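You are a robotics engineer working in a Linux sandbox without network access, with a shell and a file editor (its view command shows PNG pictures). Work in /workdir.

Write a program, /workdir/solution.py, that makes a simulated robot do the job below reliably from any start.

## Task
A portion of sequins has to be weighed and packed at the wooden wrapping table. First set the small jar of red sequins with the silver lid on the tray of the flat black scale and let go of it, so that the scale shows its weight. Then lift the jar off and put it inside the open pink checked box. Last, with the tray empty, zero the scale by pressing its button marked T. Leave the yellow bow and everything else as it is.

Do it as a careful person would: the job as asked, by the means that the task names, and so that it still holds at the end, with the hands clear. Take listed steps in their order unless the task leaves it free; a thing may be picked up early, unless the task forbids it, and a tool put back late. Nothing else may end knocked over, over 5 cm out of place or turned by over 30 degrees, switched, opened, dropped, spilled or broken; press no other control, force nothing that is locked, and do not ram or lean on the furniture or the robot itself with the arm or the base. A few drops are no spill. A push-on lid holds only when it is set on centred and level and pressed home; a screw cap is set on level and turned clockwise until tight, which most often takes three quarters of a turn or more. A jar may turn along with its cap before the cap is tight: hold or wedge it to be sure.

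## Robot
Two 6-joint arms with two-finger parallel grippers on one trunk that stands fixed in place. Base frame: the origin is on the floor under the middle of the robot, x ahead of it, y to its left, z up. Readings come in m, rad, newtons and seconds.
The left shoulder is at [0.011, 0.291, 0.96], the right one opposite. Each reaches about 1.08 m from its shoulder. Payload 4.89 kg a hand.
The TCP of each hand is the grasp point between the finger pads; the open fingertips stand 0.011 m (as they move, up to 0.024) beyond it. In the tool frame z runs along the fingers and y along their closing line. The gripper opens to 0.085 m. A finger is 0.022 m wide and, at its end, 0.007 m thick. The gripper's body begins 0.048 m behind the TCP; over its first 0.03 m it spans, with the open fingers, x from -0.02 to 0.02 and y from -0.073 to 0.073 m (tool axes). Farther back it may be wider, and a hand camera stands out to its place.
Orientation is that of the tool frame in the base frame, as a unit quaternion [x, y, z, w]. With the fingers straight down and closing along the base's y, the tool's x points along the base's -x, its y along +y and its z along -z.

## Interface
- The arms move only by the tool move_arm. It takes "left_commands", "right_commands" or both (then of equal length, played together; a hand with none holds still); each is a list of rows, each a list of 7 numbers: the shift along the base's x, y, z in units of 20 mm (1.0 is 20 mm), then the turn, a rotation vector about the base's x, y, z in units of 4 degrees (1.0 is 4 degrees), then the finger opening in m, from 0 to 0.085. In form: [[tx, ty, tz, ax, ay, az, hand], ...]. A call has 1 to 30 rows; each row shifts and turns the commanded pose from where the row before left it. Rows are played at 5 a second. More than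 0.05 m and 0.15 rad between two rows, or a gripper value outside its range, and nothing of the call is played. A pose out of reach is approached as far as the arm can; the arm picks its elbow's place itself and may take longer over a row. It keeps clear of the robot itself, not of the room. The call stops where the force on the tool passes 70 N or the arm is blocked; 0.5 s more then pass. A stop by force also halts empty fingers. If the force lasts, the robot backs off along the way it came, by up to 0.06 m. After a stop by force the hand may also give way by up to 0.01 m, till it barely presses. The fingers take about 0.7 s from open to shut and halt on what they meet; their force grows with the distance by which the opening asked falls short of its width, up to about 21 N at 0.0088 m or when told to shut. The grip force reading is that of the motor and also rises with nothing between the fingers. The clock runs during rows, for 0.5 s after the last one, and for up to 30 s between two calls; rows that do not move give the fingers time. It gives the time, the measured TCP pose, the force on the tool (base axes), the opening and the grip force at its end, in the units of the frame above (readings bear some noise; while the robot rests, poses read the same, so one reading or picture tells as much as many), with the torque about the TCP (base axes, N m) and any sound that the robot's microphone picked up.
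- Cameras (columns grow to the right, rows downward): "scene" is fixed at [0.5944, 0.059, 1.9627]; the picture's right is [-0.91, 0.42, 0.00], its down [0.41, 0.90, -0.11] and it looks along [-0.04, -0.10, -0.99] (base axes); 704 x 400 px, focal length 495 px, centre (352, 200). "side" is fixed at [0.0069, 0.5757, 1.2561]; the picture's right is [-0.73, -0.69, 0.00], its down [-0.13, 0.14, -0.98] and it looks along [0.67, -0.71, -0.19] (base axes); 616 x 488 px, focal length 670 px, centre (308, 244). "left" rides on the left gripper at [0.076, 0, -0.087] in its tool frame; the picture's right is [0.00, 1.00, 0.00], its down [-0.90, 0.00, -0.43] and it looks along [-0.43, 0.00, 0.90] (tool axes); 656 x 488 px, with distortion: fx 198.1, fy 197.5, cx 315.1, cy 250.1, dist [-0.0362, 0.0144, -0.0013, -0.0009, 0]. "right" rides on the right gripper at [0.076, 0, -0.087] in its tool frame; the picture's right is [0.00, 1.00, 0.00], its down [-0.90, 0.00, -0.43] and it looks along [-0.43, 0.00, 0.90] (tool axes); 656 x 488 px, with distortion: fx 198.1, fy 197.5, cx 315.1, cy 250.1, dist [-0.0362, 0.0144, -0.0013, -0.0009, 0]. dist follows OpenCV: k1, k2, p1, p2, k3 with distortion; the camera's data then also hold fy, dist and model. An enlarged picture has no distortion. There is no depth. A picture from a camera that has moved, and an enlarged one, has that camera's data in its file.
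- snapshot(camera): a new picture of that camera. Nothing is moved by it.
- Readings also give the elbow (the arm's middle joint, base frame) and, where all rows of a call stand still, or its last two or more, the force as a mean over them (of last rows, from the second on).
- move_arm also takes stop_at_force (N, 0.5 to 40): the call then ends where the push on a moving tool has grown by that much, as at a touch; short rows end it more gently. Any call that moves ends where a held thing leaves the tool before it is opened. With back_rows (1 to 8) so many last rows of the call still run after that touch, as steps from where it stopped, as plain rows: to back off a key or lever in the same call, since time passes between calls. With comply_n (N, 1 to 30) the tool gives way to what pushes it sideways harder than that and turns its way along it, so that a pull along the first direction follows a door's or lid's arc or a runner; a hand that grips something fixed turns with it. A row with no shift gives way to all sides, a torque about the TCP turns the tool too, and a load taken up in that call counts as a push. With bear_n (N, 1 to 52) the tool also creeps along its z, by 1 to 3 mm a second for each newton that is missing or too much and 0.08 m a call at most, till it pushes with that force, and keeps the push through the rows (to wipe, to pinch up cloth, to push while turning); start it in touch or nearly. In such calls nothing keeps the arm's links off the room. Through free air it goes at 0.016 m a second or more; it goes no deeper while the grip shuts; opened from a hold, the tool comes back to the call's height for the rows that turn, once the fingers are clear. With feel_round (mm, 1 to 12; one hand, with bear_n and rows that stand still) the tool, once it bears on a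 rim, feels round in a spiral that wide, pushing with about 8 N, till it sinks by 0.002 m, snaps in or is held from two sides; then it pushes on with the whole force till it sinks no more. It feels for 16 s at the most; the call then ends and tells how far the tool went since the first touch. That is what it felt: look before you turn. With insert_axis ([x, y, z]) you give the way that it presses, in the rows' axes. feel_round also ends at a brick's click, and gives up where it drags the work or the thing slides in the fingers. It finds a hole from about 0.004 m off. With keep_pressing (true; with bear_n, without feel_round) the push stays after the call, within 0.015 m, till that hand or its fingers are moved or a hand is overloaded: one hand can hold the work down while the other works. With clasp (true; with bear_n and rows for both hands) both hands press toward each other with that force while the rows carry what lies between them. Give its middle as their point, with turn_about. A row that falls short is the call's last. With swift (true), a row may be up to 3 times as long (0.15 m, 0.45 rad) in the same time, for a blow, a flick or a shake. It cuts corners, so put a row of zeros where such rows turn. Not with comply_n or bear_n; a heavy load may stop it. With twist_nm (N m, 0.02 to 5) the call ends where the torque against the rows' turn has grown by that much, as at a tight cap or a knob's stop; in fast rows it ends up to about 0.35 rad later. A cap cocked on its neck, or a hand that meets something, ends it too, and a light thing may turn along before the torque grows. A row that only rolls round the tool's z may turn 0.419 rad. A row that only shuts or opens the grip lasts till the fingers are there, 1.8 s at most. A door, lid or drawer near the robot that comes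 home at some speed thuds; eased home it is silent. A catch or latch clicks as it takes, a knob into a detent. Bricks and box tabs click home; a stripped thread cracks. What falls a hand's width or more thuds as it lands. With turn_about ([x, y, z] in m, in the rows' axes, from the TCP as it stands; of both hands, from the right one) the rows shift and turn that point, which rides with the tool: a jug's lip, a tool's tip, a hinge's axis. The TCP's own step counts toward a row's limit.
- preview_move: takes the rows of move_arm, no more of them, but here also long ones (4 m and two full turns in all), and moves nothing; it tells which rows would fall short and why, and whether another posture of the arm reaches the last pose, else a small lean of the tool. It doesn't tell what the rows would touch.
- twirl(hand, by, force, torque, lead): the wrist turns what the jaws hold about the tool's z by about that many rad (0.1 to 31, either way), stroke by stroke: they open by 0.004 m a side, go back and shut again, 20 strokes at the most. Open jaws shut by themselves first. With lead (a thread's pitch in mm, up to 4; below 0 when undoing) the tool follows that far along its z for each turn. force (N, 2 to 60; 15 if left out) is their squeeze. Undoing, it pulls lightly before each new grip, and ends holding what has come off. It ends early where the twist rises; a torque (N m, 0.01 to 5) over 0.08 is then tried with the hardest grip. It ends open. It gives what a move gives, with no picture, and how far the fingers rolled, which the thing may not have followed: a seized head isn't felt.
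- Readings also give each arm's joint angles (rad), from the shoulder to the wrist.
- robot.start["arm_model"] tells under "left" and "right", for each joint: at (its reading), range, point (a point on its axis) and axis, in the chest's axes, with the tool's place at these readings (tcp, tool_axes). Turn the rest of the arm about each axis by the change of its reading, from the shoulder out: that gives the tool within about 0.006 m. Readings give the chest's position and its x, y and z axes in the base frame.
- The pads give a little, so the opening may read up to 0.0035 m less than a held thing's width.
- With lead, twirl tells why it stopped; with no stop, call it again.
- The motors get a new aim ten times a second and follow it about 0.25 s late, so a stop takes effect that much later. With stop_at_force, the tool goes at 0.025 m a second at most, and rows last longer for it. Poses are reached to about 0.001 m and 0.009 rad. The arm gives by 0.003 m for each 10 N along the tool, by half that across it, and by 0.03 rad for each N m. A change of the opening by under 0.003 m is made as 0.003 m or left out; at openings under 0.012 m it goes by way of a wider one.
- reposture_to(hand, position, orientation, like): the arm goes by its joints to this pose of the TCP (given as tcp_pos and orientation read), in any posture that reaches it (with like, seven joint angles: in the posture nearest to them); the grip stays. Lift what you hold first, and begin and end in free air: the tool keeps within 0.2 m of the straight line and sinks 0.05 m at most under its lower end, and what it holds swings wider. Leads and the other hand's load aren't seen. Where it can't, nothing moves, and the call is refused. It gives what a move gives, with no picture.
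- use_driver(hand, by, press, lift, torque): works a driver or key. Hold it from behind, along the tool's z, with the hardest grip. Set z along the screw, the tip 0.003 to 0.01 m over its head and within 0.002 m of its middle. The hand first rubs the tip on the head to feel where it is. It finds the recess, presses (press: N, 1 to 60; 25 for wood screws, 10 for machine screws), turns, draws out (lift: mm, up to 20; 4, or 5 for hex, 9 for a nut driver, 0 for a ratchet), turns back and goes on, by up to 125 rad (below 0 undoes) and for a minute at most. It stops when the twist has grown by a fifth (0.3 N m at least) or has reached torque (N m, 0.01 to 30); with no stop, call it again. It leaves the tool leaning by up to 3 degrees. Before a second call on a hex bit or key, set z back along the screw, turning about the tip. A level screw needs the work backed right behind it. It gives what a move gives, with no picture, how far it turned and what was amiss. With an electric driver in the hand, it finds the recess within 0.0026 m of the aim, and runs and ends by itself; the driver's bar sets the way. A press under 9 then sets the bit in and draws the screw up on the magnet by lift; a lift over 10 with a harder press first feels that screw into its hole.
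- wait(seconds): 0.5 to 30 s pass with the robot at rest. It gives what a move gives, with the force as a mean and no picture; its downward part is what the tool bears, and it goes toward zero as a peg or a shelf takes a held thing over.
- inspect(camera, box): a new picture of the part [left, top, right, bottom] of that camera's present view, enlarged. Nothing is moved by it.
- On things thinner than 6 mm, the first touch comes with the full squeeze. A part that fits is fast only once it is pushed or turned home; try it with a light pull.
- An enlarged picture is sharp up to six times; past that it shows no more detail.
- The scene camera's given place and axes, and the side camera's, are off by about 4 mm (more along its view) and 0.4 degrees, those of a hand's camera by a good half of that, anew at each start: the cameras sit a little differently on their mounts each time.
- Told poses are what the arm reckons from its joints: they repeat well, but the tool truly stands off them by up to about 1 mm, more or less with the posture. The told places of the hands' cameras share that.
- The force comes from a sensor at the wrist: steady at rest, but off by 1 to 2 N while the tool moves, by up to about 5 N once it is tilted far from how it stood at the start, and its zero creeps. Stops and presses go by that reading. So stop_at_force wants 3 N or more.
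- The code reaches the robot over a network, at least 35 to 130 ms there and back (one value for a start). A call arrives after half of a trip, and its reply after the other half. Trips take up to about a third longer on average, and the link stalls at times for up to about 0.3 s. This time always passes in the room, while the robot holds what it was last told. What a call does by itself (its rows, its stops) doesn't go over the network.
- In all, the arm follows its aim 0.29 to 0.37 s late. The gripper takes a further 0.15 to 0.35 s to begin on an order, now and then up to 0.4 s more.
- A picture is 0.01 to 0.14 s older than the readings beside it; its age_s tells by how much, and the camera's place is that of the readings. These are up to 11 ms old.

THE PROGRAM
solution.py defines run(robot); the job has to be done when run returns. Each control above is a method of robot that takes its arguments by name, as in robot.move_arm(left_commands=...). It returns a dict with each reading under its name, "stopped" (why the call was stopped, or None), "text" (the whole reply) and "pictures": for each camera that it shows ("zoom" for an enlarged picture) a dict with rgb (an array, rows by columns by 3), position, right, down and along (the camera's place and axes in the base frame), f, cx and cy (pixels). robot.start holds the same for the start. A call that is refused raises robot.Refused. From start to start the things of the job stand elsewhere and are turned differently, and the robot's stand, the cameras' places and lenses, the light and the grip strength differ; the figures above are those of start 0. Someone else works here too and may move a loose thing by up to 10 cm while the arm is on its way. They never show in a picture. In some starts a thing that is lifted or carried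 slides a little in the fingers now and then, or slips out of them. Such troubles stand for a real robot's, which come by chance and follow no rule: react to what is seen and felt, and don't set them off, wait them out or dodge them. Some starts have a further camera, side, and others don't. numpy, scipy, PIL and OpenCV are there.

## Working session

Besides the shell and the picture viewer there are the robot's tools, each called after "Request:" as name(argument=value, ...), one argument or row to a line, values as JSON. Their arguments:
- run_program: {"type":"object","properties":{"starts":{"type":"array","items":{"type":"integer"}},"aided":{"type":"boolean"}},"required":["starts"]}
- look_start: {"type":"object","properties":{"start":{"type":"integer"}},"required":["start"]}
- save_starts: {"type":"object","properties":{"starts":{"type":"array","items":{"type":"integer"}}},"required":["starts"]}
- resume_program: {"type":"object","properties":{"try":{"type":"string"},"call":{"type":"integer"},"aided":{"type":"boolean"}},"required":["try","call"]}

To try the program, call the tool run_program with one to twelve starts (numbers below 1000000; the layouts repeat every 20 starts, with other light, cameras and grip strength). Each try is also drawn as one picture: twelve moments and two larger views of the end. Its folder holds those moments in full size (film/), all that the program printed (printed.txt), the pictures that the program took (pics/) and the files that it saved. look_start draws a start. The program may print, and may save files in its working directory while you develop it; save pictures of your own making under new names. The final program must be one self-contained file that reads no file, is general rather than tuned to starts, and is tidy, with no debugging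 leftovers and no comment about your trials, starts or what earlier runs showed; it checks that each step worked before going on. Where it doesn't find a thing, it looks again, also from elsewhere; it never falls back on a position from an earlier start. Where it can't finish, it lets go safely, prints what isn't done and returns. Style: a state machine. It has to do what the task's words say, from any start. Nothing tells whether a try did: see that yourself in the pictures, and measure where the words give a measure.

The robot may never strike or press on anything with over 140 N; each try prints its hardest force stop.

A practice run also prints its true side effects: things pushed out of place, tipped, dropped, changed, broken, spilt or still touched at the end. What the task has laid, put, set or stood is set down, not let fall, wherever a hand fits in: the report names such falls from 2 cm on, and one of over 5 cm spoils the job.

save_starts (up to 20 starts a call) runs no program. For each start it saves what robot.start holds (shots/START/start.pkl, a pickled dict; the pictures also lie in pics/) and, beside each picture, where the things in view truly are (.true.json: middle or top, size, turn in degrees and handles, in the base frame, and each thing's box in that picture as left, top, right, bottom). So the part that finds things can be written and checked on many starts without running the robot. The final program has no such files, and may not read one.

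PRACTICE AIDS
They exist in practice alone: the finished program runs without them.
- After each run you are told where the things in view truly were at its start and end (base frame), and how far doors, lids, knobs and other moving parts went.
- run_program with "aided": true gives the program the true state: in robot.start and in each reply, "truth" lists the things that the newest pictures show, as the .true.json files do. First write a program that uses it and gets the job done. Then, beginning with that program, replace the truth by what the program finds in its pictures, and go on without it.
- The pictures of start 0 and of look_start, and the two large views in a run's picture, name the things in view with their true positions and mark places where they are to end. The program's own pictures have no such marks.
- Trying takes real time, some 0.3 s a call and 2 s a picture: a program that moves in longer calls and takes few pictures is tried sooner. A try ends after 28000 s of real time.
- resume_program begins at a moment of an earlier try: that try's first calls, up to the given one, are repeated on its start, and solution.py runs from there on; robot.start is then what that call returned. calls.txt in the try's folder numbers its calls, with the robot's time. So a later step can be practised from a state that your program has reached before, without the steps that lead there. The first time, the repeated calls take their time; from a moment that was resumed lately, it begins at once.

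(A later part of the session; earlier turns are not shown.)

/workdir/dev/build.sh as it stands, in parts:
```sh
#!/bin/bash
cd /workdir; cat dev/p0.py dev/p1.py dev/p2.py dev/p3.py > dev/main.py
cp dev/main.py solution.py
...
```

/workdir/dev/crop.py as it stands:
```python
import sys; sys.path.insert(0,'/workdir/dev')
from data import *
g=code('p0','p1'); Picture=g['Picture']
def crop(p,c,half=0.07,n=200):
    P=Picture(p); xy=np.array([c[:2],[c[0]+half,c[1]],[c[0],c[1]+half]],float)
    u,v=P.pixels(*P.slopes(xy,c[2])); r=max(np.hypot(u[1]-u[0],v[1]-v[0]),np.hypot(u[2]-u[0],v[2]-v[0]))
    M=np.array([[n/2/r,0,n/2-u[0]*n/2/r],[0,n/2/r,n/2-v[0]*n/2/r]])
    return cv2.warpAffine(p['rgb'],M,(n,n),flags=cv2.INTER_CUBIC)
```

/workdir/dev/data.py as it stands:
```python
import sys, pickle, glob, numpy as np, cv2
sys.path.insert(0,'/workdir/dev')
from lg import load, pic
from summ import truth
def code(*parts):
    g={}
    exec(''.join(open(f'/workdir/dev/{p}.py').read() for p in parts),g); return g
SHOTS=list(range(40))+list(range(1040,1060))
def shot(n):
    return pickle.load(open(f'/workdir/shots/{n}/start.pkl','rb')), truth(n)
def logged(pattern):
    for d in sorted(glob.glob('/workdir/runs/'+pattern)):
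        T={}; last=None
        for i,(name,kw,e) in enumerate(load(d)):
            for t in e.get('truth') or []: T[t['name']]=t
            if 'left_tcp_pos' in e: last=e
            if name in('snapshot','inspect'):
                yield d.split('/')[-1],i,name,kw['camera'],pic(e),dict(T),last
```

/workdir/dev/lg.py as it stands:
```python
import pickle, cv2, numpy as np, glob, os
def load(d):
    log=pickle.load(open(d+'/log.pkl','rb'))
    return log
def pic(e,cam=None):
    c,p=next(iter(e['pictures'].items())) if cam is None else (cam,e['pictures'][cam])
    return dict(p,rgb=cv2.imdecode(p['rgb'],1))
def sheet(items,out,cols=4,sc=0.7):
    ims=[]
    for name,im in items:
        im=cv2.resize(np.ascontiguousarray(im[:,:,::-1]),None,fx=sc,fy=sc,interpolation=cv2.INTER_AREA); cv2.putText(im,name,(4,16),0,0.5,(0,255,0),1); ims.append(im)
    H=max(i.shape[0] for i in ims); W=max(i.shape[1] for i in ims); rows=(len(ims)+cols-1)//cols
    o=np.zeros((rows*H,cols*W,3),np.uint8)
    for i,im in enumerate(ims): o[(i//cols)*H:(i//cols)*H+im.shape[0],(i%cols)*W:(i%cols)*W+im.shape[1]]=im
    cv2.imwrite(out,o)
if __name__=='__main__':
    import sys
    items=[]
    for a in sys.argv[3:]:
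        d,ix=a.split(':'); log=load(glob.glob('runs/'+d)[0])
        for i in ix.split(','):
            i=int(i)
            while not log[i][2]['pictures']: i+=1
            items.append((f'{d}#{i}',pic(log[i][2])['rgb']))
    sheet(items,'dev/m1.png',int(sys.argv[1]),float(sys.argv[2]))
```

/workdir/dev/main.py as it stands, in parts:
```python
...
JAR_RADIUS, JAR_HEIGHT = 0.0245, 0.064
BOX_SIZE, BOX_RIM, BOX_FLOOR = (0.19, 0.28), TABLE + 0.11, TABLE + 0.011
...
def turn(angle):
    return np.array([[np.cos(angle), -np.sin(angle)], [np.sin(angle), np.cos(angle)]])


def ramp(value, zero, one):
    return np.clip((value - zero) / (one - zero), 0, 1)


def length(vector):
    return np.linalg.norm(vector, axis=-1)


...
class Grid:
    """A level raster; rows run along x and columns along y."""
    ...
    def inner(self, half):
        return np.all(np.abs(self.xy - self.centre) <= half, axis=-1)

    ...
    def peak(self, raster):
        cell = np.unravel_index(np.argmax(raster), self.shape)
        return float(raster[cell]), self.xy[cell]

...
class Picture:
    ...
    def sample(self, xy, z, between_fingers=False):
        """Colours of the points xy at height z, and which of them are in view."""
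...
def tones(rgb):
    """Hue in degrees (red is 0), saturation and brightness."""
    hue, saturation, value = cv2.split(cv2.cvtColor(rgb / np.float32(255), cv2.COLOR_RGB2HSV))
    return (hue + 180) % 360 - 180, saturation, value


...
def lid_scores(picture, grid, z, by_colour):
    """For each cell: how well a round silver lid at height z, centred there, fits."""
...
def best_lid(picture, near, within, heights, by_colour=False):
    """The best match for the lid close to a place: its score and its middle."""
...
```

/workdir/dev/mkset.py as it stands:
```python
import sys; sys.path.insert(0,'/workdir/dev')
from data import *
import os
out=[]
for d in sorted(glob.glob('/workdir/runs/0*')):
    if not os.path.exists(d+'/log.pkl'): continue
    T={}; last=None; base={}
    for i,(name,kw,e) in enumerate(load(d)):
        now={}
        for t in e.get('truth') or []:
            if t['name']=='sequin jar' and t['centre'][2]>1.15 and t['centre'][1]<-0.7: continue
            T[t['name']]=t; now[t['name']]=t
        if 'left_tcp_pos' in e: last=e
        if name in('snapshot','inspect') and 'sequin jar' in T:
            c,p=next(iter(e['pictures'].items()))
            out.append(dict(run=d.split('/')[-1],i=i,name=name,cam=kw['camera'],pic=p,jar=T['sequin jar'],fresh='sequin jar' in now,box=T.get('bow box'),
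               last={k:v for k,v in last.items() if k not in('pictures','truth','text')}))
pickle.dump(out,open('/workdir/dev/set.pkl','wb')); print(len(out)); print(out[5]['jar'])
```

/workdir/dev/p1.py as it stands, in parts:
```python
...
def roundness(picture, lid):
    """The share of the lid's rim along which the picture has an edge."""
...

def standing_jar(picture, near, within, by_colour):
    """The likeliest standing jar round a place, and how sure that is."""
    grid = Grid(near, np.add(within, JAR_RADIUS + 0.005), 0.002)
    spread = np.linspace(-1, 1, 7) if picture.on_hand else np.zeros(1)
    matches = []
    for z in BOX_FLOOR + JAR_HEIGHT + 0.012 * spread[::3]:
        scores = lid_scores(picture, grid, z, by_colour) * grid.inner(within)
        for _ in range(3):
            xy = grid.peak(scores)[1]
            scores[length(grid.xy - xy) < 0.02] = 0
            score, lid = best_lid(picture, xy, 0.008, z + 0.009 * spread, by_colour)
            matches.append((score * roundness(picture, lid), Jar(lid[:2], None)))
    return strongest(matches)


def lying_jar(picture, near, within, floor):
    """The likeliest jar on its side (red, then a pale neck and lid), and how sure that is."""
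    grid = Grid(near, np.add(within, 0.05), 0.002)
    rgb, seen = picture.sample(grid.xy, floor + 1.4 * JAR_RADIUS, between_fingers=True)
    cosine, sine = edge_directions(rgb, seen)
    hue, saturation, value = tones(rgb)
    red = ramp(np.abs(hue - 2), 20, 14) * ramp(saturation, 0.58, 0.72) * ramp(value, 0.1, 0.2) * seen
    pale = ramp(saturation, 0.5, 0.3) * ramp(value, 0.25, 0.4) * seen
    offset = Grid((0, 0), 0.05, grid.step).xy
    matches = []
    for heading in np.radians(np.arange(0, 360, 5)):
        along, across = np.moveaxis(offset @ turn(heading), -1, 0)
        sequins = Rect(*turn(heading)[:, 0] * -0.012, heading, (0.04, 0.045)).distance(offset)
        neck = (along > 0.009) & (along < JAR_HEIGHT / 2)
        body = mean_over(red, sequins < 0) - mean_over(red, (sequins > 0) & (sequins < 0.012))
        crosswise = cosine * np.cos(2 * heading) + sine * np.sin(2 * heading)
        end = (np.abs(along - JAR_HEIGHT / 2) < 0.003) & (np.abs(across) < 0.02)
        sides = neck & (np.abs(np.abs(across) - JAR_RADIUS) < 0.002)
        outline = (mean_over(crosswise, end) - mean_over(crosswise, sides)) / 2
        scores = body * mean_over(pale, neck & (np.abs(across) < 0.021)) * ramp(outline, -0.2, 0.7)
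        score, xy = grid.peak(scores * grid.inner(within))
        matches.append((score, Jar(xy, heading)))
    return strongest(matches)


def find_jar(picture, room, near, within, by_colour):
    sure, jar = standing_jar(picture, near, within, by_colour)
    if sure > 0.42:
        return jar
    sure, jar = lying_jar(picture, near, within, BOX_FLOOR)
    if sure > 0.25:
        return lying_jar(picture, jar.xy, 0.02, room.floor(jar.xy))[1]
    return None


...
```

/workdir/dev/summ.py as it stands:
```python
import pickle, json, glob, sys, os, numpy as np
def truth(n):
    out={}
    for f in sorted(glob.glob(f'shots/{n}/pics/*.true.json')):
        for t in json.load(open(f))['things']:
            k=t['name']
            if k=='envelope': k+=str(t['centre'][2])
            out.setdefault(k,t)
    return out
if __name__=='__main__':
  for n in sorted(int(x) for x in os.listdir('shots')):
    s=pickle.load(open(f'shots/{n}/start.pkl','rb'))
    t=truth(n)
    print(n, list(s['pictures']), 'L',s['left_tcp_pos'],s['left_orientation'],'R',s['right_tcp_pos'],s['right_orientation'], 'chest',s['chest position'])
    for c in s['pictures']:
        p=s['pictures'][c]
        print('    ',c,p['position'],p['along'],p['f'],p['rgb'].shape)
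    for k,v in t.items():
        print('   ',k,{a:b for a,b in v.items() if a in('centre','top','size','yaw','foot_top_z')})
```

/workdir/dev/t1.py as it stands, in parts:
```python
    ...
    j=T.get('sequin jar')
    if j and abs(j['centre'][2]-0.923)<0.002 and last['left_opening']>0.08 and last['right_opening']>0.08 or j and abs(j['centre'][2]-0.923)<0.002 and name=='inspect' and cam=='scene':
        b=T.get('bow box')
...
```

```bash
cd /workdir; sed -i "s#glob.glob('/workdir/runs/0\*')#[d for d in glob.glob('/workdir/runs/0*') if int(d.split('/')[-1][:3])>=6]#" dev/mkset.py; python3 dev/mkset.py; ls -la dev/set.pkl; du -sh runs; df -h /workdir | tail -1
```

```text
1094
{'name': 'sequin jar', 'centre': [0.585, -0.073, 0.912], 'size': [0.049, 0.047, 0.064], 'yaw': 24.0, 'tilt': 0, 'foot_top_z': [0.88, 0.944]}
-rw-r--r-- 1 agent agent 477192464 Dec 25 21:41 dev/set.pkl
1.2G	runs
/dev/vda        252G  3.4G   78G   5% /
```

```bash
cd /workdir; cat > dev/t2.py <<'E'
import sys; sys.path.insert(0,'/workdir/dev')
from data import *
g=code('p0','p1'); globals().update(g)
S=pickle.load(open('/workdir/dev/set.pkl','rb'))
out=[]
def P(s): return Picture(dict(s['pic'],rgb=cv2.imdecode(s['pic']['rgb'],1)), s['cam']!='scene' and s['name']=='snapshot')
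def patch(p,lid):
    return p.sample(Grid(lid[:2],0.036,0.0005).xy,lid[2],True)[0].astype(np.uint8)
k=0
for s in S:
    j=s['jar']; c=np.array(j['centre']); L=s['last']
    held=any(L[h+'_opening']<0.07 and np.linalg.norm(np.array(L[h+'_tcp_pos'])-c)<0.07 for h in('left','right'))
    if held or (s['name']=='inspect' and s['cam']!='scene'): continue
    p=P(s); scene=s['cam']=='scene'
    if s['name']=='inspect' and p.data['f']>2500: continue
    wide=scene and s['name']=='snapshot' or (not scene and p.place[2]>1.2)
    near,within=((0.70,0),(0.19,0.55)) if wide else (c[:2],0.12)
    grid=Grid(near,np.add(within,JAR_RADIUS+0.005),0.002)
    spread=np.linspace(-1,1,7) if p.on_hand else np.zeros(1)
    cands=[]
    for z in BOX_FLOOR+JAR_HEIGHT+0.012*spread[::3]:
        sc=lid_scores(p,grid,z,False)*grid.inner(within)
        for _ in range(4):
            xy=grid.peak(sc)[1]; sc[length(grid.xy-xy)<0.02]=0
            cands.append(best_lid(p,xy,0.008,z+0.009*spread,False))
    for score,lid in cands:
        d=length(lid[:2]-c[:2])
        if d>0.04 or j['tilt']>20: out.append(dict(run=s['run'],i=s['i'],cam=s['cam'],name=s['name'],true=False,score=score,lid=lid,patch=patch(p,lid),wide=wide,dist=p.place[2]-lid[2]))
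    if j['tilt']<5 and s['fresh']:
        top=j['foot_top_z'][1]
        score,lid=best_lid(p,c[:2],0.02 if scene else 0.008,[top] if scene else top+np.linspace(-.004,.004,5),False)
        seen=p.sample(Grid(lid[:2],0.025,0.005).xy,lid[2],True)[1].all()
        if seen: out.append(dict(run=s['run'],i=s['i'],cam=s['cam'],name=s['name'],true=True,score=score,lid=lid,patch=patch(p,lid),wide=wide,dist=p.place[2]-lid[2],inbox=abs(top-0.955)<0.003))
pickle.dump(out,open('/workdir/dev/patches.pkl','wb')); print(len(out),sum(o['true'] for o in out))
E
time python3 dev/t2.py
```

```text
4226 418
real	2m51.052s
user	2m49.655s
sys	0m1.418s
```

```bash
cd /workdir; cat > dev/t3.py <<'E'
import sys; sys.path.insert(0,'/workdir/dev')
from data import *
from lg import sheet
g=code('p0','p1'); globals().update(g)
O=pickle.load(open('/workdir/dev/patches.pkl','rb'))
off=Grid((0,0),0.036,0.0005).xy; rad=length(off)
def samp(patch,xy):
    c=np.float32(xy/0.0005+72); return cv2.remap(np.float32(patch),c[...,1],c[...,0],cv2.INTER_LINEAR)
def boost(rgb,k):
    L=np.log(rgb+25); m=L.mean(-1,keepdims=True); return m+k*(L-m)
def rnd(patch,k):
    angles=np.linspace(0,2*np.pi,120,endpoint=False)
    radii=JAR_RADIUS-0.0003+0.0005*np.arange(-10,11)
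    xy=radii[:,None]*np.column_stack([np.cos(angles),np.sin(angles)])[:,None]
    sectors=boost(samp(patch,xy),k).reshape(24,5,-1,3).mean(1)
    edges=length(sectors[:,3:]-sectors[:,:-3])
    rim,inside=edges[:,6:12].max(1),edges[:,:5].max(1)
    return float(np.mean(ramp(rim/(inside+0.01),1,2)))
def label(patch):
    local=Grid((0,0),0.02,0.0005).xy
    best=-9
    a,b=np.abs(local[...,0]),np.abs(local[...,1]); r=length(local)
    text=(a<0.013)&(b<0.003); margin=(a<0.013)&(b>0.004)&(b<0.006); plain=(b>0.010)&(r<0.02)
    for yaw in np.radians(np.arange(0,180,10)):
        L=np.log(samp(patch,local@turn(yaw).T)[...,1]+25)
        ink=cv2.morphologyEx(cv2.GaussianBlur(L,(0,0),1),cv2.MORPH_BLACKHAT,np.ones((1,19)))
        t=np.percentile(ink[text.any(1)][:,text.any(0)].mean(1)[:52].reshape(4,-1).mean(1),0) if text.any(1).sum()>=52 else ink[text].mean()
        s=t/(ink[plain].mean()+0.01)
        best=max(best,s)
    return best
if __name__=='__main__':
    F=np.array([[o['score'],rnd(o['patch'],1),rnd(o['patch'],2.5),rnd(o['patch'],4),label(o['patch'])] for o in O]); T=np.array([o['true'] for o in O])
    pickle.dump(F,open('/workdir/dev/F.pkl','wb'))
    def rep(n,v): print(n,'true pct',np.percentile(v[T],[0,1,3,5,10,50]).round(2),'false',np.percentile(v[~T],[50,90,99,99.7,100]).round(2), 'miss@fmax',(v[T]<v[~T].max()).sum())
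    for i,n in enumerate('score r1 r2.5 r4 label'.split()): rep(n,F[:,i])
    rep('s*r1',F[:,0]*F[:,1]); rep('s*r2.5',F[:,0]*F[:,2]); rep('s*r4',F[:,0]*F[:,3])
    v=F[:,0]*F[:,2]*ramp(F[:,4],0,2); rep('all',v)
    it=[(f"{O[i]['run'][9:]}#{O[i]['i']}{O[i]['cam'][0]} {v[i]:.2f}",O[i]['patch']) for i in [i for i in np.argsort(v) if T[i]][:30]+[i for i in np.argsort(-v) if not T[i]][:20]]
    sheet(it,'/workdir/dev/m1.png',10,1)
E
time python3 dev/t3.py
```

```text
score true pct [0.14 0.24 0.37 0.42 0.5  0.75] false [0.35 0.46 0.67 0.8  0.87] miss@fmax 407
r1 true pct [0.16 0.32 0.47 0.52 0.67 1.  ] false [0.37 0.56 0.69 0.73 0.83] miss@fmax 77
r2.5 true pct [0.16 0.29 0.46 0.5  0.66 1.  ] false [0.37 0.55 0.68 0.71 0.8 ] miss@fmax 65
r4 true pct [0.17 0.28 0.45 0.49 0.64 1.  ] false [0.37 0.54 0.67 0.72 0.8 ] miss@fmax 62
label true pct [0.3  1.02 1.89 3.07 4.72 9.79] false [ 0.81  2.32  6.82 11.28 22.26] miss@fmax 416
s*r1 true pct [0.03 0.08 0.17 0.24 0.34 0.74] false [0.13 0.22 0.3  0.34 0.41] miss@fmax 54
s*r2.5 true pct [0.03 0.08 0.17 0.22 0.34 0.74] false [0.13 0.21 0.29 0.36 0.43] miss@fmax 58
s*r4 true pct [0.03 0.08 0.17 0.22 0.34 0.74] false [0.13 0.21 0.3  0.37 0.44] miss@fmax 59
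all true pct [0.   0.06 0.15 0.22 0.34 0.74] false [0.04 0.14 0.23 0.27 0.32] miss@fmax 40
real	0m31.921s
user	0m31.709s
sys	0m0.329s
```

View /workdir/dev/m1.png

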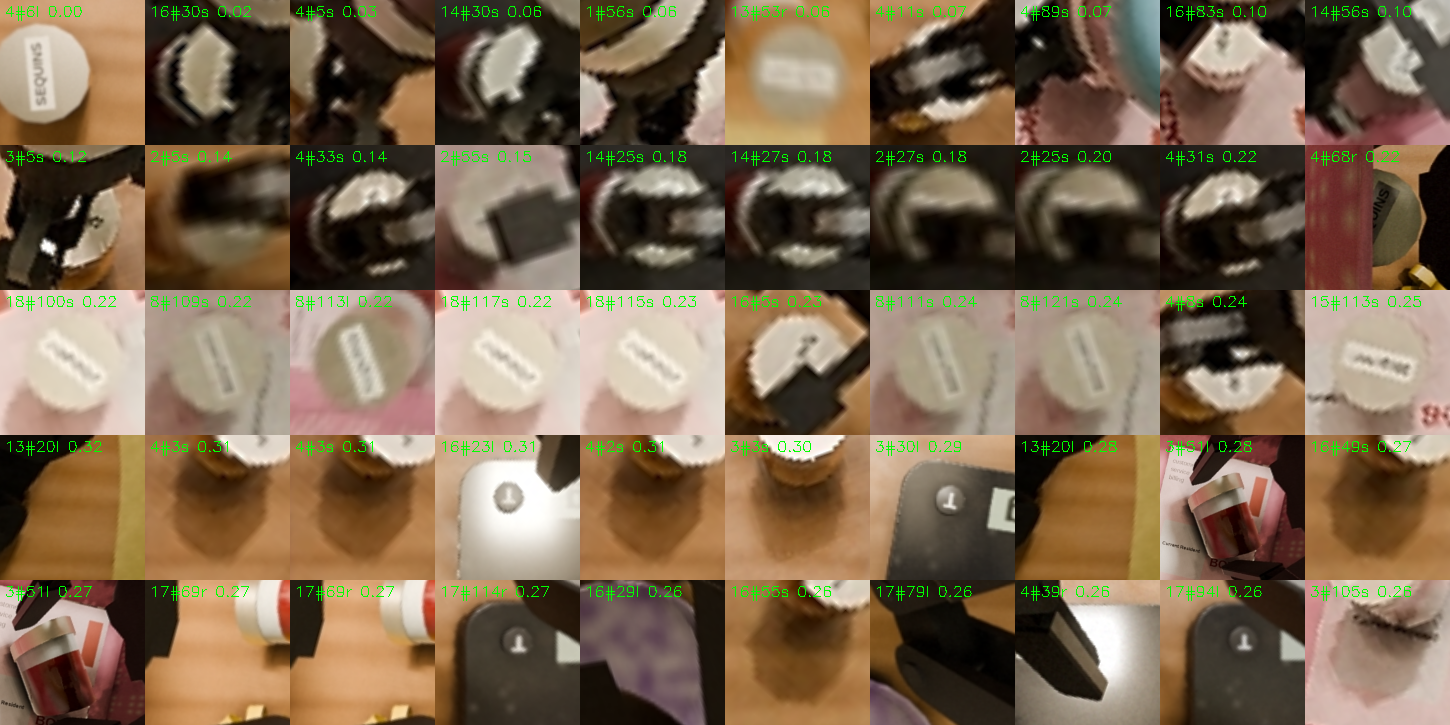

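```bash
cd /workdir; cat > dev/t4.py <<'E'
import sys; sys.path.insert(0,'/workdir/dev')
from t3 import *
F=pickle.load(open('/workdir/dev/F.pkl','rb')); T=np.array([o['true'] for o in O])
S=pickle.load(open('/workdir/dev/set.pkl','rb')); L={(s['run'],s['i']):(s['last'],s['jar']) for s in S}; del S
def occl(o):
    last,j=L[o['run'],o['i']]
    if o['cam']!='scene': return (o['run'][9:],o['i']) in (('4',6),('4',68))
    return any(np.linalg.norm(np.subtract(last[h+'_tcp_pos'],j['centre']))<0.22 for h in('left','right'))
keep=np.array([not(o['true'] and occl(o)) for o in O])
def label2(patch):
    local=Grid((0,0),(0.0125,0.017),0.001).xy[1:-0 or None][:24]
    best=0
    yaws=np.radians(np.arange(0,180,10))
    xy=np.concatenate([local@turn(y).T for y in yaws])
    lv=np.log(samp(cv2.GaussianBlur(patch,(0,0),1),xy)[...,1]+25).reshape(len(yaws),3,8,35).mean(2)
    text=lv[...,15:20].mean(-1); margin=np.minimum(lv[...,10:14].max(-1),lv[...,21:25].max(-1))
    dip=(margin-text).min(1)
    rough=np.abs(np.diff(lv[...,np.r_[0:8]],axis=-1)).mean((1,2))+np.abs(np.diff(lv[...,27:],axis=-1)).mean((1,2))
    return (dip/(rough+0.01)).max(), dip.max()
G=np.array([label2(o['patch']) for o in O])
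def rep(n,v): 
    t=v[T&keep]; f=v[~T]; print(n,'true',np.percentile(t,[0,1,3,5,10,50]).round(2),'false',np.percentile(f,[50,90,99,99.7,100]).round(2), 'miss@fmax',(t<f.max()).sum(),len(t))
rep('s*r',F[:,0]*F[:,1]); rep('lab',G[:,0]); rep('dip',G[:,1])
for lo,hi in((0,1),(0,2),(0.5,3)):
  for w in (0.5,0.75,1):
    rep(f'{lo} {hi} {w}',np.sqrt(np.maximum(F[:,0]*F[:,1],0))*(1-w+w*ramp(G[:,0],lo,hi)))
v=np.sqrt(np.maximum(F[:,0]*F[:,1],0))*(0.5+0.5*ramp(G[:,0],0,2))
it=[(f"{O[i]['run'][9:]}#{O[i]['i']}{O[i]['cam'][0]} {v[i]:.2f} {G[i,0]:.1f}",O[i]['patch']) for i in [i for i in np.argsort(v) if T[i] and keep[i]][:10]+[i for i in np.argsort(-v) if not T[i]][:10]]
sheet(it,'/workdir/dev/m1.png',10,1)
E
time python3 dev/t4.py
```

```text
s*r true [0.17 0.24 0.29 0.36 0.48 0.75] false [0.13 0.22 0.3  0.34 0.41] miss@fmax 25 383
lab true [-1.99 -0.21  1.88  3.37  4.65  8.86] false [-0.12  0.78  2.37  3.64 13.92] miss@fmax 344 383
dip true [-0.11 -0.01  0.05  0.07  0.09  0.16] false [-0.    0.04  0.34  0.43  0.7 ] miss@fmax 383 383
0 1 0.5 true [0.2  0.37 0.5  0.56 0.69 0.86] false [0.19 0.31 0.46 0.49 0.56] miss@fmax 19 383
0 1 0.75 true [0.1  0.18 0.5  0.56 0.69 0.86] false [0.1  0.26 0.45 0.49 0.56] miss@fmax 20 383
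0 1 1 true [0.   0.   0.5  0.55 0.69 0.86] false [0.   0.23 0.45 0.49 0.56] miss@fmax 21 383
0 2 0.5 true [0.2  0.37 0.49 0.52 0.69 0.86] false [0.19 0.27 0.4  0.45 0.51] miss@fmax 16 383
0 2 0.75 true [0.1  0.18 0.49 0.52 0.69 0.86] false [0.1  0.19 0.38 0.44 0.51] miss@fmax 18 383
0 2 1 true [0.   0.   0.48 0.52 0.69 0.86] false [0.   0.12 0.37 0.44 0.51] miss@fmax 18 383
0.5 3 0.5 true [0.2  0.34 0.48 0.52 0.66 0.86] false [0.18 0.24 0.33 0.4  0.51] miss@fmax 18 383
0.5 3 0.75 true [0.1  0.17 0.47 0.51 0.65 0.86] false [0.09 0.13 0.29 0.39 0.51] miss@fmax 20 383
0.5 3 1 true [0.   0.   0.43 0.5  0.65 0.86] false [0.   0.03 0.25 0.37 0.51] miss@fmax 22 383
real	0m5.230s
user	0m4.799s
sys	0m1.906s
```

View /workdir/dev/m1.png

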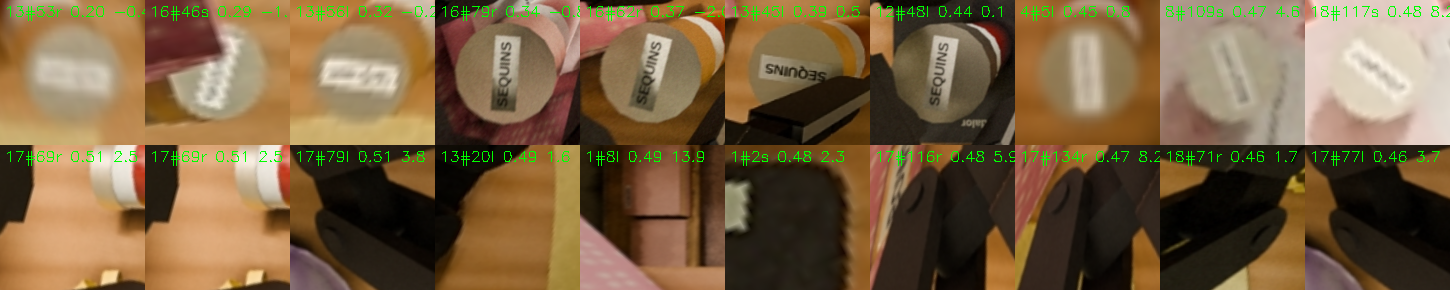

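```bash
cd /workdir; cat >> dev/t4.py <<'E'
print('-----')
def pale(patch):
    _,s,v=tones(np.float32(patch)); m=rad<0.02
    return np.median(s[m]),np.median(v[m]),np.percentile(v[m],85)
C=np.array([pale(o['patch']) for o in O]); rep('sat',C[:,0]); rep('val',C[:,1]); print(np.percentile(C[T&keep,0],[90,97,99,100]))
sr=F[:,0]*F[:,1]
gate=ramp(C[:,0],0.55,0.45)*ramp(C[:,1],0.15,0.25)
for w in(0.2,0.3):
    rep(f'add {w}',sr+w*ramp(G[:,0],1.5,4)*gate); rep(f'add {w} gated',(sr+w*ramp(G[:,0],1.5,4))*(0.6+0.4*gate))
v=(sr+0.25*ramp(G[:,0],1.5,4))*(0.6+0.4*gate)
it=[(f"{O[i]['run'][9:]}#{O[i]['i']}{O[i]['cam'][0]} {v[i]:.2f} {G[i,0]:.1f}",O[i]['patch']) for i in [i for i in np.argsort(v) if T[i] and keep[i]][:10]+[i for i in np.argsort(-v) if not T[i]][:10]]
sheet(it,'/workdir/dev/m1.png',10,1)
E
python3 dev/t4.py | sed -n '/-----/,$p'
```

```text
-----
sat true [0.01 0.03 0.05 0.06 0.08 0.19] false [0.45 0.78 1.   1.   1.  ] miss@fmax 383 383
val true [0.3  0.4  0.45 0.48 0.53 0.7 ] false [0.58 0.81 0.95 0.96 1.  ] miss@fmax 380 383
[0.33759804 0.37453243 0.45103732 0.49659854]
add 0.2 true [0.17 0.4  0.45 0.51 0.67 0.95] false [0.13 0.22 0.3  0.34 0.41] miss@fmax 5 383
add 0.2 gated true [0.17 0.4  0.45 0.51 0.66 0.95] false [0.09 0.18 0.25 0.29 0.32] miss@fmax 1 383
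add 0.3 true [0.17 0.4  0.53 0.58 0.73 1.05] false [0.13 0.22 0.3  0.35 0.41] miss@fmax 5 383
add 0.3 gated true [0.17 0.4  0.53 0.58 0.73 1.05] false [0.09 0.18 0.26 0.31 0.36] miss@fmax 3 383
```

View /workdir/dev/m1.png

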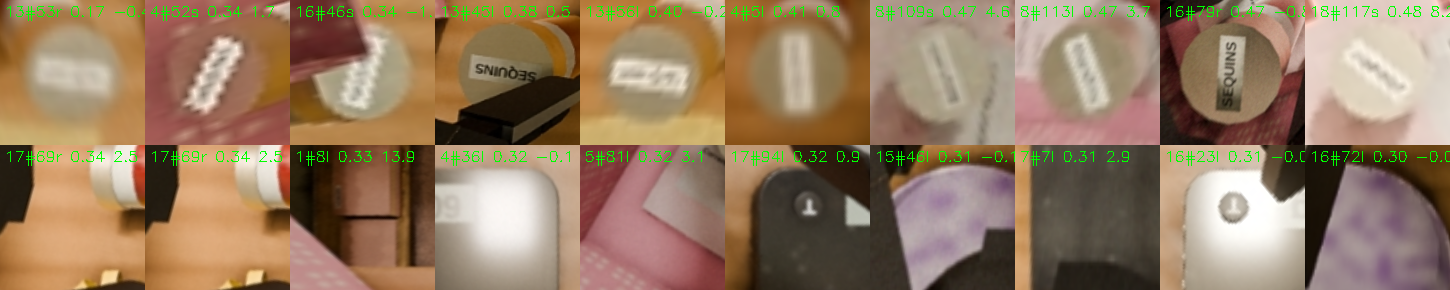

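```bash
cd /workdir; python3 - <<'E'
s=open('dev/p1.py').read()
old=s[s.index('def standing_jar('):s.index('def lying_jar(')]
new='''def label_contrast(picture, lid):
    """How clearly a line of print runs across the middle of the lid."""
    strip = Grid((0, 0), (0.013, 0.017), 0.001).xy
    xy = np.concatenate([strip @ turn(yaw) for yaw in np.radians(np.arange(0, 180, 10))])
    rgb, _ = picture.sample(lid[:2] + xy, lid[2], between_fingers=True)
    thirds = np.log(rgb[..., 1] + 25).reshape(18, 3, 9, 35).mean(axis=2)
    paper = np.minimum(thirds[..., 10:14].max(axis=-1), thirds[..., 21:25].max(axis=-1))
    dip = (paper - thirds[..., 15:20].mean(axis=-1)).min(axis=1)
    grain = sum(np.abs(np.diff(side)).mean(axis=(1, 2)) for side in (thirds[..., :8], thirds[..., 27:]))
    return float(np.max(dip / (grain + 0.01)))


def lid_sureness(picture, score, lid):
    """How sure a match is the lid: round, greyish and labelled. Over 0.4 counts as sure."""
    rgb, _ = picture.sample(Grid(lid, 0.014, 0.002).xy, lid[2], between_fingers=True)
    _, saturation, value = tones(rgb)
    grey = ramp(np.median(saturation), 0.55, 0.45) * ramp(np.median(value), 0.15, 0.25)
    label = ramp(label_contrast(picture, lid), 1.5, 4)
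    return (score * roundness(picture, lid) + 0.22 * label) * (0.6 + 0.4 * grey)


'''+old.replace('score * roundness(picture, lid)','lid_sureness(picture, score, lid)')
s=s.replace(old,new).replace('if sure > 0.42:','if sure > 0.4:')
open('dev/p1.py','w').write(s)
E
cat > dev/t5.py <<'E'
import sys; sys.path.insert(0,'/workdir/dev')
from data import *
from lg import sheet
from crop import crop
g=code('p0','p1'); globals().update(g)
S=pickle.load(open('/workdir/dev/set.pkl','rb'))
def P(s): return Picture(dict(s['pic'],rgb=cv2.imdecode(s['pic']['rgb'],1)), True)
R=[]
for s in S:
    j=s['jar']; c=np.array(j['centre']); L=s['last']; h=s['cam']
    if h=='scene' or s['name']!='snapshot' or not(0.04<L[h+'_opening']<0.06) or j['tilt']>8 or not s['fresh']: continue
    tcp=np.array(L[h+'_tcp_pos'])
    if length(tcp-c)>0.07: continue
    p=P(s); zs=tcp[2]+0.027+np.arange(-0.052,0.011,0.002)
    grid=Grid(tcp,0.009+JAR_RADIUS+0.005,0.001); ok=grid.inner(0.009); rows=[]
    for z in zs:
        sc,xy=grid.peak(lid_scores(p,grid,z,False)*ok); lid=np.append(xy,z)
        rows.append((z,sc,roundness(p,lid),label_contrast(p,lid),*(xy-c[:2])))
    R.append(dict(run=s['run'],i=s['i'],rows=np.array(rows),top=c[2]+0.032,tcp=tcp))
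pickle.dump(R,open('/workdir/dev/held.pkl','wb')); print(len(R))
E
time python3 dev/t5.py; cat > dev/t6.py <<'E'
import pickle,numpy as np
R=pickle.load(open('/workdir/dev/held.pkl','rb'))
ramp=lambda v,a,b:np.clip((v-a)/(b-a),0,1)
for n,f in dict(s=lambda r:r[:,1],sr=lambda r:r[:,1]*r[:,2],srl=lambda r:r[:,1]*r[:,2]+0.22*ramp(r[:,3],1.5,4),sl=lambda r:r[:,1]+0.22*ramp(r[:,3],1.5,4)).items():
    e=np.array([r['rows'][f(r['rows']).argmax(),0]-r['top'] for r in R])*1000; v=np.array([f(r['rows']).max() for r in R])
    print(n,np.percentile(e,[0,1,5,50,95,99,100]).round(1),'min val',np.percentile(v,[0,1,5]).round(2),[(R[i]['run'][9:],R[i]['i'],round(e[i])) for i in np.where(abs(e)>3.5)[0]])
E
python3 dev/t6.py
```

```text
Traceback (most recent call last):
  File "/workdir/dev/t5.py", line 11, in <module>
    if h=='scene' or s['name']!='snapshot' or not(0.04<L[h+'_opening']<0.06) or j['tilt']>8 or not s['fresh']: continue
                                                       ~^^^^^^^^^^^^^^
KeyError: 'side_opening'

real	0m9.306s
user	0m9.026s
sys	0m0.451s
Traceback (most recent call last):
  File "/workdir/dev/t6.py", line 2, in <module>
    R=pickle.load(open('/workdir/dev/held.pkl','rb'))
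                  ~~~~^^^^^^^^^^^^^^^^^^^^^^^^^^^^^^
FileNotFoundError: [Errno 2] No such file or directory: '/workdir/dev/held.pkl'
```

```bash
cd /workdir; sed -i "s/if h=='scene' or/if h in('scene','side') or/" dev/t5.py; time python3 dev/t5.py;python3 dev/t6.py
```

```text
416
s [-42.1  -9.8  -5.1  -0.    6.2   6.9   7.2] min val [0.32 0.44 0.48] [('1', 12, 4), ('1', 16, 4), ('16', 37, 6), ('16', 39, 6), ('16', 41, 6), ('16', 43, 6), ('16', 64, 6), ('16', 66, 7), ('16', 68, 7), ('16', 70, 6), ('16', 72, 5), ('16', 75, 7), ('16', 77, 7), ('2', 12, 4), ('2', 14, 4), ('2', 16, 4), ('2', 19, 4), ('2', 36, 4), ('2', 38, 4), ('2', 40, 5), ('2', 42, 4), ('2', 44, 4), ('2', 47, 5), ('2', 49, 5), ('4', 18, 5), ('4', 20, 4), ('4', 22, 5), ('4', 25, 4), ('4', 70, -6), ('16', 17, 7), ('16', 19, 7), ('16', 21, 7), ('16', 23, 7), ('16', 83, 7), ('16', 85, 7), ('16', 87, 7), ('16', 89, 7), ('16', 91, 6), ('16', 93, 7), ('16', 95, 6), ('16', 97, 7), ('16', 99, 7), ('16', 101, 6), ('16', 104, 7), ('16', 108, 5), ('4', 16, -8), ('4', 18, -8), ('4', 20, -6), ('4', 22, -8), ('4', 24, -6), ('4', 26, 5), ('4', 28, -7), ('4', 30, -7), ('4', 33, -7), ('10', 65, -6), ('11', 16, -5), ('11', 18, -4), ('11', 22, -5), ('11', 24, -4), ('11', 26, -5), ('11', 28, -4), ('11', 30, -5), ('11', 32, -5), ('11', 50, -4), ('11', 54, -4), ('11', 56, -4), ('11', 60, -4), ('11', 62, -4), ('11', 64, -4), ('11', 66, -4), ('11', 69, -4), ('11', 73, -38), ('13', 151, -4), ('15', 16, -10), ('15', 18, -10), ('15', 20, -10), ('17', 18, -5), ('17', 20, -5), ('17', 22, -5), ('17', 24, -5), ('17', 28, -4), ('17', 30, -5), ('17', 32, -13), ('17', 34, -5), ('17', 36, -13), ('17', 38, -5), ('17', 40, -5), ('17', 42, -4), ('17', 45, -5), ('17', 105, -4), ('17', 108, -4), ('18', 18, 6), ('18', 20, 4), ('18', 22, 4), ('18',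 28, 4), ('18', 30, 4), ('18', 33, 4), ('18', 48, 4), ('18', 54, 4), ('18', 56, 4), ('18', 58, 5), ('18', 60, 4), ('18', 63, 6), ('18', 82, -5), ('18', 86, -5), ('18', 88, -4), ('18', 91, -5), ('6', 48, -9), ('6', 50, -9), ('8', 20, -4), ('8', 86, -42), ('8', 90, 4)]
sr [-9.8 -7.8 -4.6  0.   6.1  6.9  7.2] min val [0.13 0.35 0.39] [('1', 12, 4), ('1', 16, 4), ('16', 37, 6), ('16', 39, 6), ('16', 41, 6), ('16', 43, 6), ('16', 64, 6), ('16', 66, 7), ('16', 68, 7), ('16', 70, 6), ('16', 72, 5), ('16', 75, 7), ('16', 77, 7), ('2', 12, 4), ('2', 14, 4), ('2', 16, 4), ('2', 19, 4), ('2', 36, 4), ('2', 38, 4), ('2', 40, 5), ('2', 42, 4), ('2', 44, 4), ('2', 47, 5), ('2', 49, 5), ('4', 18, 5), ('4', 20, 4), ('4', 22, 5), ('4', 25, 4), ('4', 70, -8), ('16', 17, 7), ('16', 19, 7), ('16', 21, 5), ('16', 23, 7), ('16', 83, 7), ('16', 85, 7), ('16', 87, 7), ('16', 89, 7), ('16', 91, 6), ('16', 93, 7), ('16', 95, 6), ('16', 97, 7), ('16', 99, 7), ('16', 101, 6), ('16', 104, 7), ('16', 108, 5), ('4', 16, 4), ('4', 18, -8), ('4', 20, 4), ('4', 22, 4), ('4', 24, 4), ('4', 26, 5), ('4', 28, -7), ('4', 30, -7), ('4', 33, -7), ('10', 65, -6), ('11', 18, -4), ('11', 22, -5), ('11', 24, -4), ('11', 26, -5), ('11', 28, -4), ('11', 30, -5), ('11', 50, -4), ('11', 54, -4), ('11', 56, -4), ('11', 60, -4), ('11', 62, -4), ('11', 64, -4), ('11', 66, -4), ('11', 69, -4), ('11', 73, -4), ('13', 151, -4), ('15', 16, -10), ('15', 18, -10), ('15', 20, -10), ('17', 18, -5), ('17', 22, -5), ('17', 24, -5), ('17', 28, -4), ('17', 32, -5), ('17', 34, -5), ('17', 36, -5), ('17', 40, -5), ('17', 42, -4), ('17', 45, -5), ('17', 105, -4), ('17', 108, -4), ('18', 18, 6), ('18', 20, 4), ('18', 22, 4), ('18', 28, 4), ('18', 30, 4), ('18', 33, 4), ('18', 48, 4), ('18', 54, 4), ('18', 56, 4), ('18', 58, 5), ('18', 60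, 4), ('18', 63, 4), ('18', 78, -5), ('18', 82, -5), ('18', 86, -5), ('18', 88, -4), ('18', 91, -5), ('6', 26, -4), ('8', 20, -4)]
srl [-8.3 -5.1 -4.3  0.2  6.1  6.9  7.2] min val [0.35 0.5  0.59] [('1', 12, 4), ('1', 16, 4), ('1', 45, 4), ('16', 37, 6), ('16', 39, 6), ('16', 41, 6), ('16', 43, 6), ('16', 64, 6), ('16', 66, 7), ('16', 68, 7), ('16', 70, 6), ('16', 72, 7), ('16', 75, 7), ('16', 77, 7), ('2', 12, 4), ('2', 14, 4), ('2', 16, 4), ('2', 19, 4), ('2', 36, 4), ('2', 38, 4), ('2', 40, 5), ('2', 42, 4), ('2', 44, 4), ('2', 47, 5), ('2', 49, 5), ('4', 18, 5), ('4', 20, 4), ('4', 22, 5), ('4', 25, 4), ('4', 70, -8), ('16', 17, 7), ('16', 19, 7), ('16', 21, 5), ('16', 23, 7), ('16', 83, 7), ('16', 85, 7), ('16', 87, 7), ('16', 89, 7), ('16', 91, 6), ('16', 93, 7), ('16', 95, 6), ('16', 97, 7), ('16', 99, 7), ('16', 101, 6), ('16', 104, 5), ('16', 108, 7), ('4', 16, 4), ('4', 18, 6), ('4', 20, 4), ('4', 22, 4), ('4', 24, 4), ('4', 26, 5), ('4', 30, 5), ('4', 33, 5), ('10', 65, -8), ('10', 74, -5), ('11', 18, -4), ('11', 22, -5), ('11', 24, -4), ('11', 26, -5), ('11', 28, -4), ('11', 30, -5), ('11', 50, -4), ('11', 54, -4), ('11', 56, -6), ('11', 60, -4), ('11', 62, -4), ('11', 64, -4), ('11', 66, -4), ('11', 69, -4), ('11', 73, -6), ('13', 151, -4), ('17', 18, -5), ('17', 22, -5), ('17', 24, -5), ('17', 28, -4), ('17', 32, -5), ('17', 34, -5), ('17', 36, -5), ('17', 40, -5), ('17', 42, -4), ('17', 45, -5), ('17', 105, -4), ('17', 108, -4), ('18', 18, 6), ('18', 20, 4), ('18', 22, 4), ('18', 28, 4), ('18', 30, 4), ('18', 33, 4), ('18', 48, 4), ('18', 54, 4), ('18', 56, 4), ('18', 58, 5), ('18', 60, 4), ('18', 63, 4), ('18', 76, -5), ('18', 86, -5), ('18', 91, -5), ('6', 26, -4)]
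sl [-39.5  -8.6  -4.6   0.2   6.2   6.9   7.2] min val [0.47 0.58 0.66] [('1', 12, 4), ('1', 16, 4), ('1', 45, 4), ('16', 37, 6), ('16', 39, 6), ('16', 41, 6), ('16', 43, 6), ('16', 64, 6), ('16', 66, 7), ('16', 68, 7), ('16', 70, 6), ('16', 72, 7), ('16', 75, 7), ('16', 77, 7), ('2', 12, 4), ('2', 14, 4), ('2', 16, 4), ('2', 19, 4), ('2', 36, 4), ('2', 38, 4), ('2', 40, 5), ('2', 42, 4), ('2', 44, 4), ('2', 47, 5), ('2', 49, 5), ('4', 18, 5), ('4', 20, 4), ('4', 22, 5), ('4', 25, 4), ('4', 70, -8), ('16', 17, 7), ('16', 19, 7), ('16', 21, 7), ('16', 23, 7), ('16', 83, 7), ('16', 85, 7), ('16', 87, 7), ('16', 89, 7), ('16', 91, 6), ('16', 93, 7), ('16', 95, 6), ('16', 97, 7), ('16', 99, 7), ('16', 101, 6), ('16', 104, 5), ('16', 108, 7), ('4', 16, 4), ('4', 18, 4), ('4', 20, 4), ('4', 22, 4), ('4', 24, 4), ('4', 26, 5), ('4', 28, 5), ('4', 30, 5), ('10', 74, -11), ('11', 16, -5), ('11', 18, -4), ('11', 22, -5), ('11', 24, -4), ('11', 26, -5), ('11', 28, -4), ('11', 30, -5), ('11', 32, -5), ('11', 50, -4), ('11', 54, -4), ('11', 56, -6), ('11', 60, -4), ('11', 62, -4), ('11', 64, -4), ('11', 66, -4), ('11', 69, -4), ('11', 73, -6), ('12', 50, -40), ('12', 52, -36), ('13', 151, -4), ('17', 18, -5), ('17', 20, -5), ('17', 22, -5), ('17', 24, -5), ('17', 28, -4), ('17', 30, -5), ('17', 32, -5), ('17', 34, -5), ('17', 36, -5), ('17', 38, -5), ('17', 40, -5), ('17', 42, -4), ('17', 45, -5), ('17', 105, -4), ('17', 108, -4), ('18', 18, 6), ('18', 20, 4), ('18', 22, 4), ('18', 28, 4), ('18', 30, 4), ('18', 33, 4), ('18', 48, 4), ('18', 54, 4), ('18', 56, 4), ('18', 58, 5), ('18', 60, 4), ('18', 63, 6), ('18', 76, -5), ('18', 86, -5), ('18', 91, -5), ('6', 48, -9), ('6', 50, -9)]
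real	1m33.551s
user	1m33.322s
sys	0m0.392s
```

```bash
cd /workdir; cat > dev/t6.py <<'E'
import pickle,numpy as np
R=pickle.load(open('/workdir/dev/held.pkl','rb'))
ramp=lambda v,a,b:np.clip((v-a)/(b-a),0,1)
grp=[];k=0
for a,b in zip([None]+R,R):
    if a is None or a['run']!=b['run'] or b['i']-a['i']>5: k+=1
    grp.append(k)
grp=np.array(grp)
for n,f in dict(s=lambda r:r[:,1],srl=lambda r:r[:,1]*r[:,2]+0.22*ramp(r[:,3],1.5,4),srl2=lambda r:r[:,1]*(0.5+0.5*r[:,2])*(1+0.5*ramp(r[:,3],1.5,4)),srl3=lambda r:r[:,1]*r[:,2]+0.22*ramp(r[:,3],1,10)).items():
    e=np.array([r['rows'][f(r['rows']).argmax(),0]-r['top'] for r in R])*1000; v=np.array([f(r['rows']).max() for r in R])
    d=np.array([e[i]-e[grp==grp[i]][0] for i in range(len(e))])
    print(n,np.percentile(d,[0,1,5,50,95,99,100]).round(1),'min val',np.percentile(v,[0,1,5]).round(2),[(R[i]['run'][9:],R[i]['i'],round(d[i]),round(v[i],2)) for i in np.where(abs(d)>4.5)[0]][:12])
E
python3 dev/t6.py
```

```text
s [-41.9  -3.2  -1.9   0.    3.9  10.   12.2] min val [0.32 0.44 0.48] [('4', 74, 6, np.float64(0.5)), ('4', 76, 5, np.float64(0.53)), ('4', 26, 12, np.float64(0.47)), ('11', 73, -34, np.float64(0.44)), ('15', 22, 11, np.float64(0.62)), ('15', 24, 10, np.float64(0.61)), ('15', 26, 10, np.float64(0.62)), ('15', 28, 12, np.float64(0.61)), ('15', 30, 10, np.float64(0.62)), ('15', 32, 10, np.float64(0.63)), ('15', 35, 10, np.float64(0.63)), ('17', 32, -8, np.float64(0.46))]
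srl [-5.4 -2.4 -1.9  0.   1.9  7.2  8.1] min val [0.35 0.5  0.59] [('4', 72, 6, np.float64(0.72)), ('4', 74, 8, np.float64(0.71)), ('4', 76, 7, np.float64(0.55)), ('4', 78, 8, np.float64(0.72)), ('4', 81, 8, np.float64(0.72)), ('4', 83, 8, np.float64(0.73)), ('10', 65, -5, np.float64(0.59))]
srl2 [-5.4 -2.3 -1.9  0.   1.9  6.2  8.1] min val [0.28 0.51 0.61] [('4', 72, 6, np.float64(0.76)), ('4', 74, 8, np.float64(0.74)), ('4', 76, 7, np.float64(0.6)), ('4', 78, 8, np.float64(0.78)), ('4', 81, 6, np.float64(0.8)), ('4', 83, 8, np.float64(0.78)), ('10', 65, -5, np.float64(0.65))]
srl3 [-13.5  -3.7  -2.1   0.    1.6   2.    2.5] min val [0.3  0.45 0.51] [('11', 52, -8, np.float64(0.5)), ('11', 73, -12, np.float64(0.46)), ('13', 73, -13, np.float64(0.62)), ('6', 50, -10, np.float64(0.48))]
```

```bash
cd /workdir; cat > dev/t7.py <<'E'
import sys; sys.path.insert(0,'/workdir/dev')
from data import *
from lg import sheet
from crop import crop
g=code('p0','p1'); globals().update(g)
S=pickle.load(open('/workdir/dev/set.pkl','rb'))
it=[]
for s in S:
    j=s['jar']
    if j['tilt']>80 and s['fresh'] and s['last']['left_opening']>0.08 and s['last']['right_opening']>0.08:
        p=dict(s['pic'],rgb=cv2.imdecode(s['pic']['rgb'],1)); P=Picture(p)
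        rgb,_=P.sample(Grid(j['centre'],0.05,0.0005).xy,j['centre'][2]+0.012,True)
        it.append((f"{s['run'][9:]}#{s['i']}{s['cam'][0]} {j['yaw']}",rgb.astype(np.uint8)))
print(j); sheet(it[:21],'/workdir/dev/m1.png',7,1)
E
python3 dev/t7.py
```

```text
{'name': 'sequin jar', 'centre': [0.647, -0.167, 0.923], 'size': [0.049, 0.047, 0.064], 'yaw': -110.0, 'tilt': 0, 'foot_top_z': [0.891, 0.955]}
```

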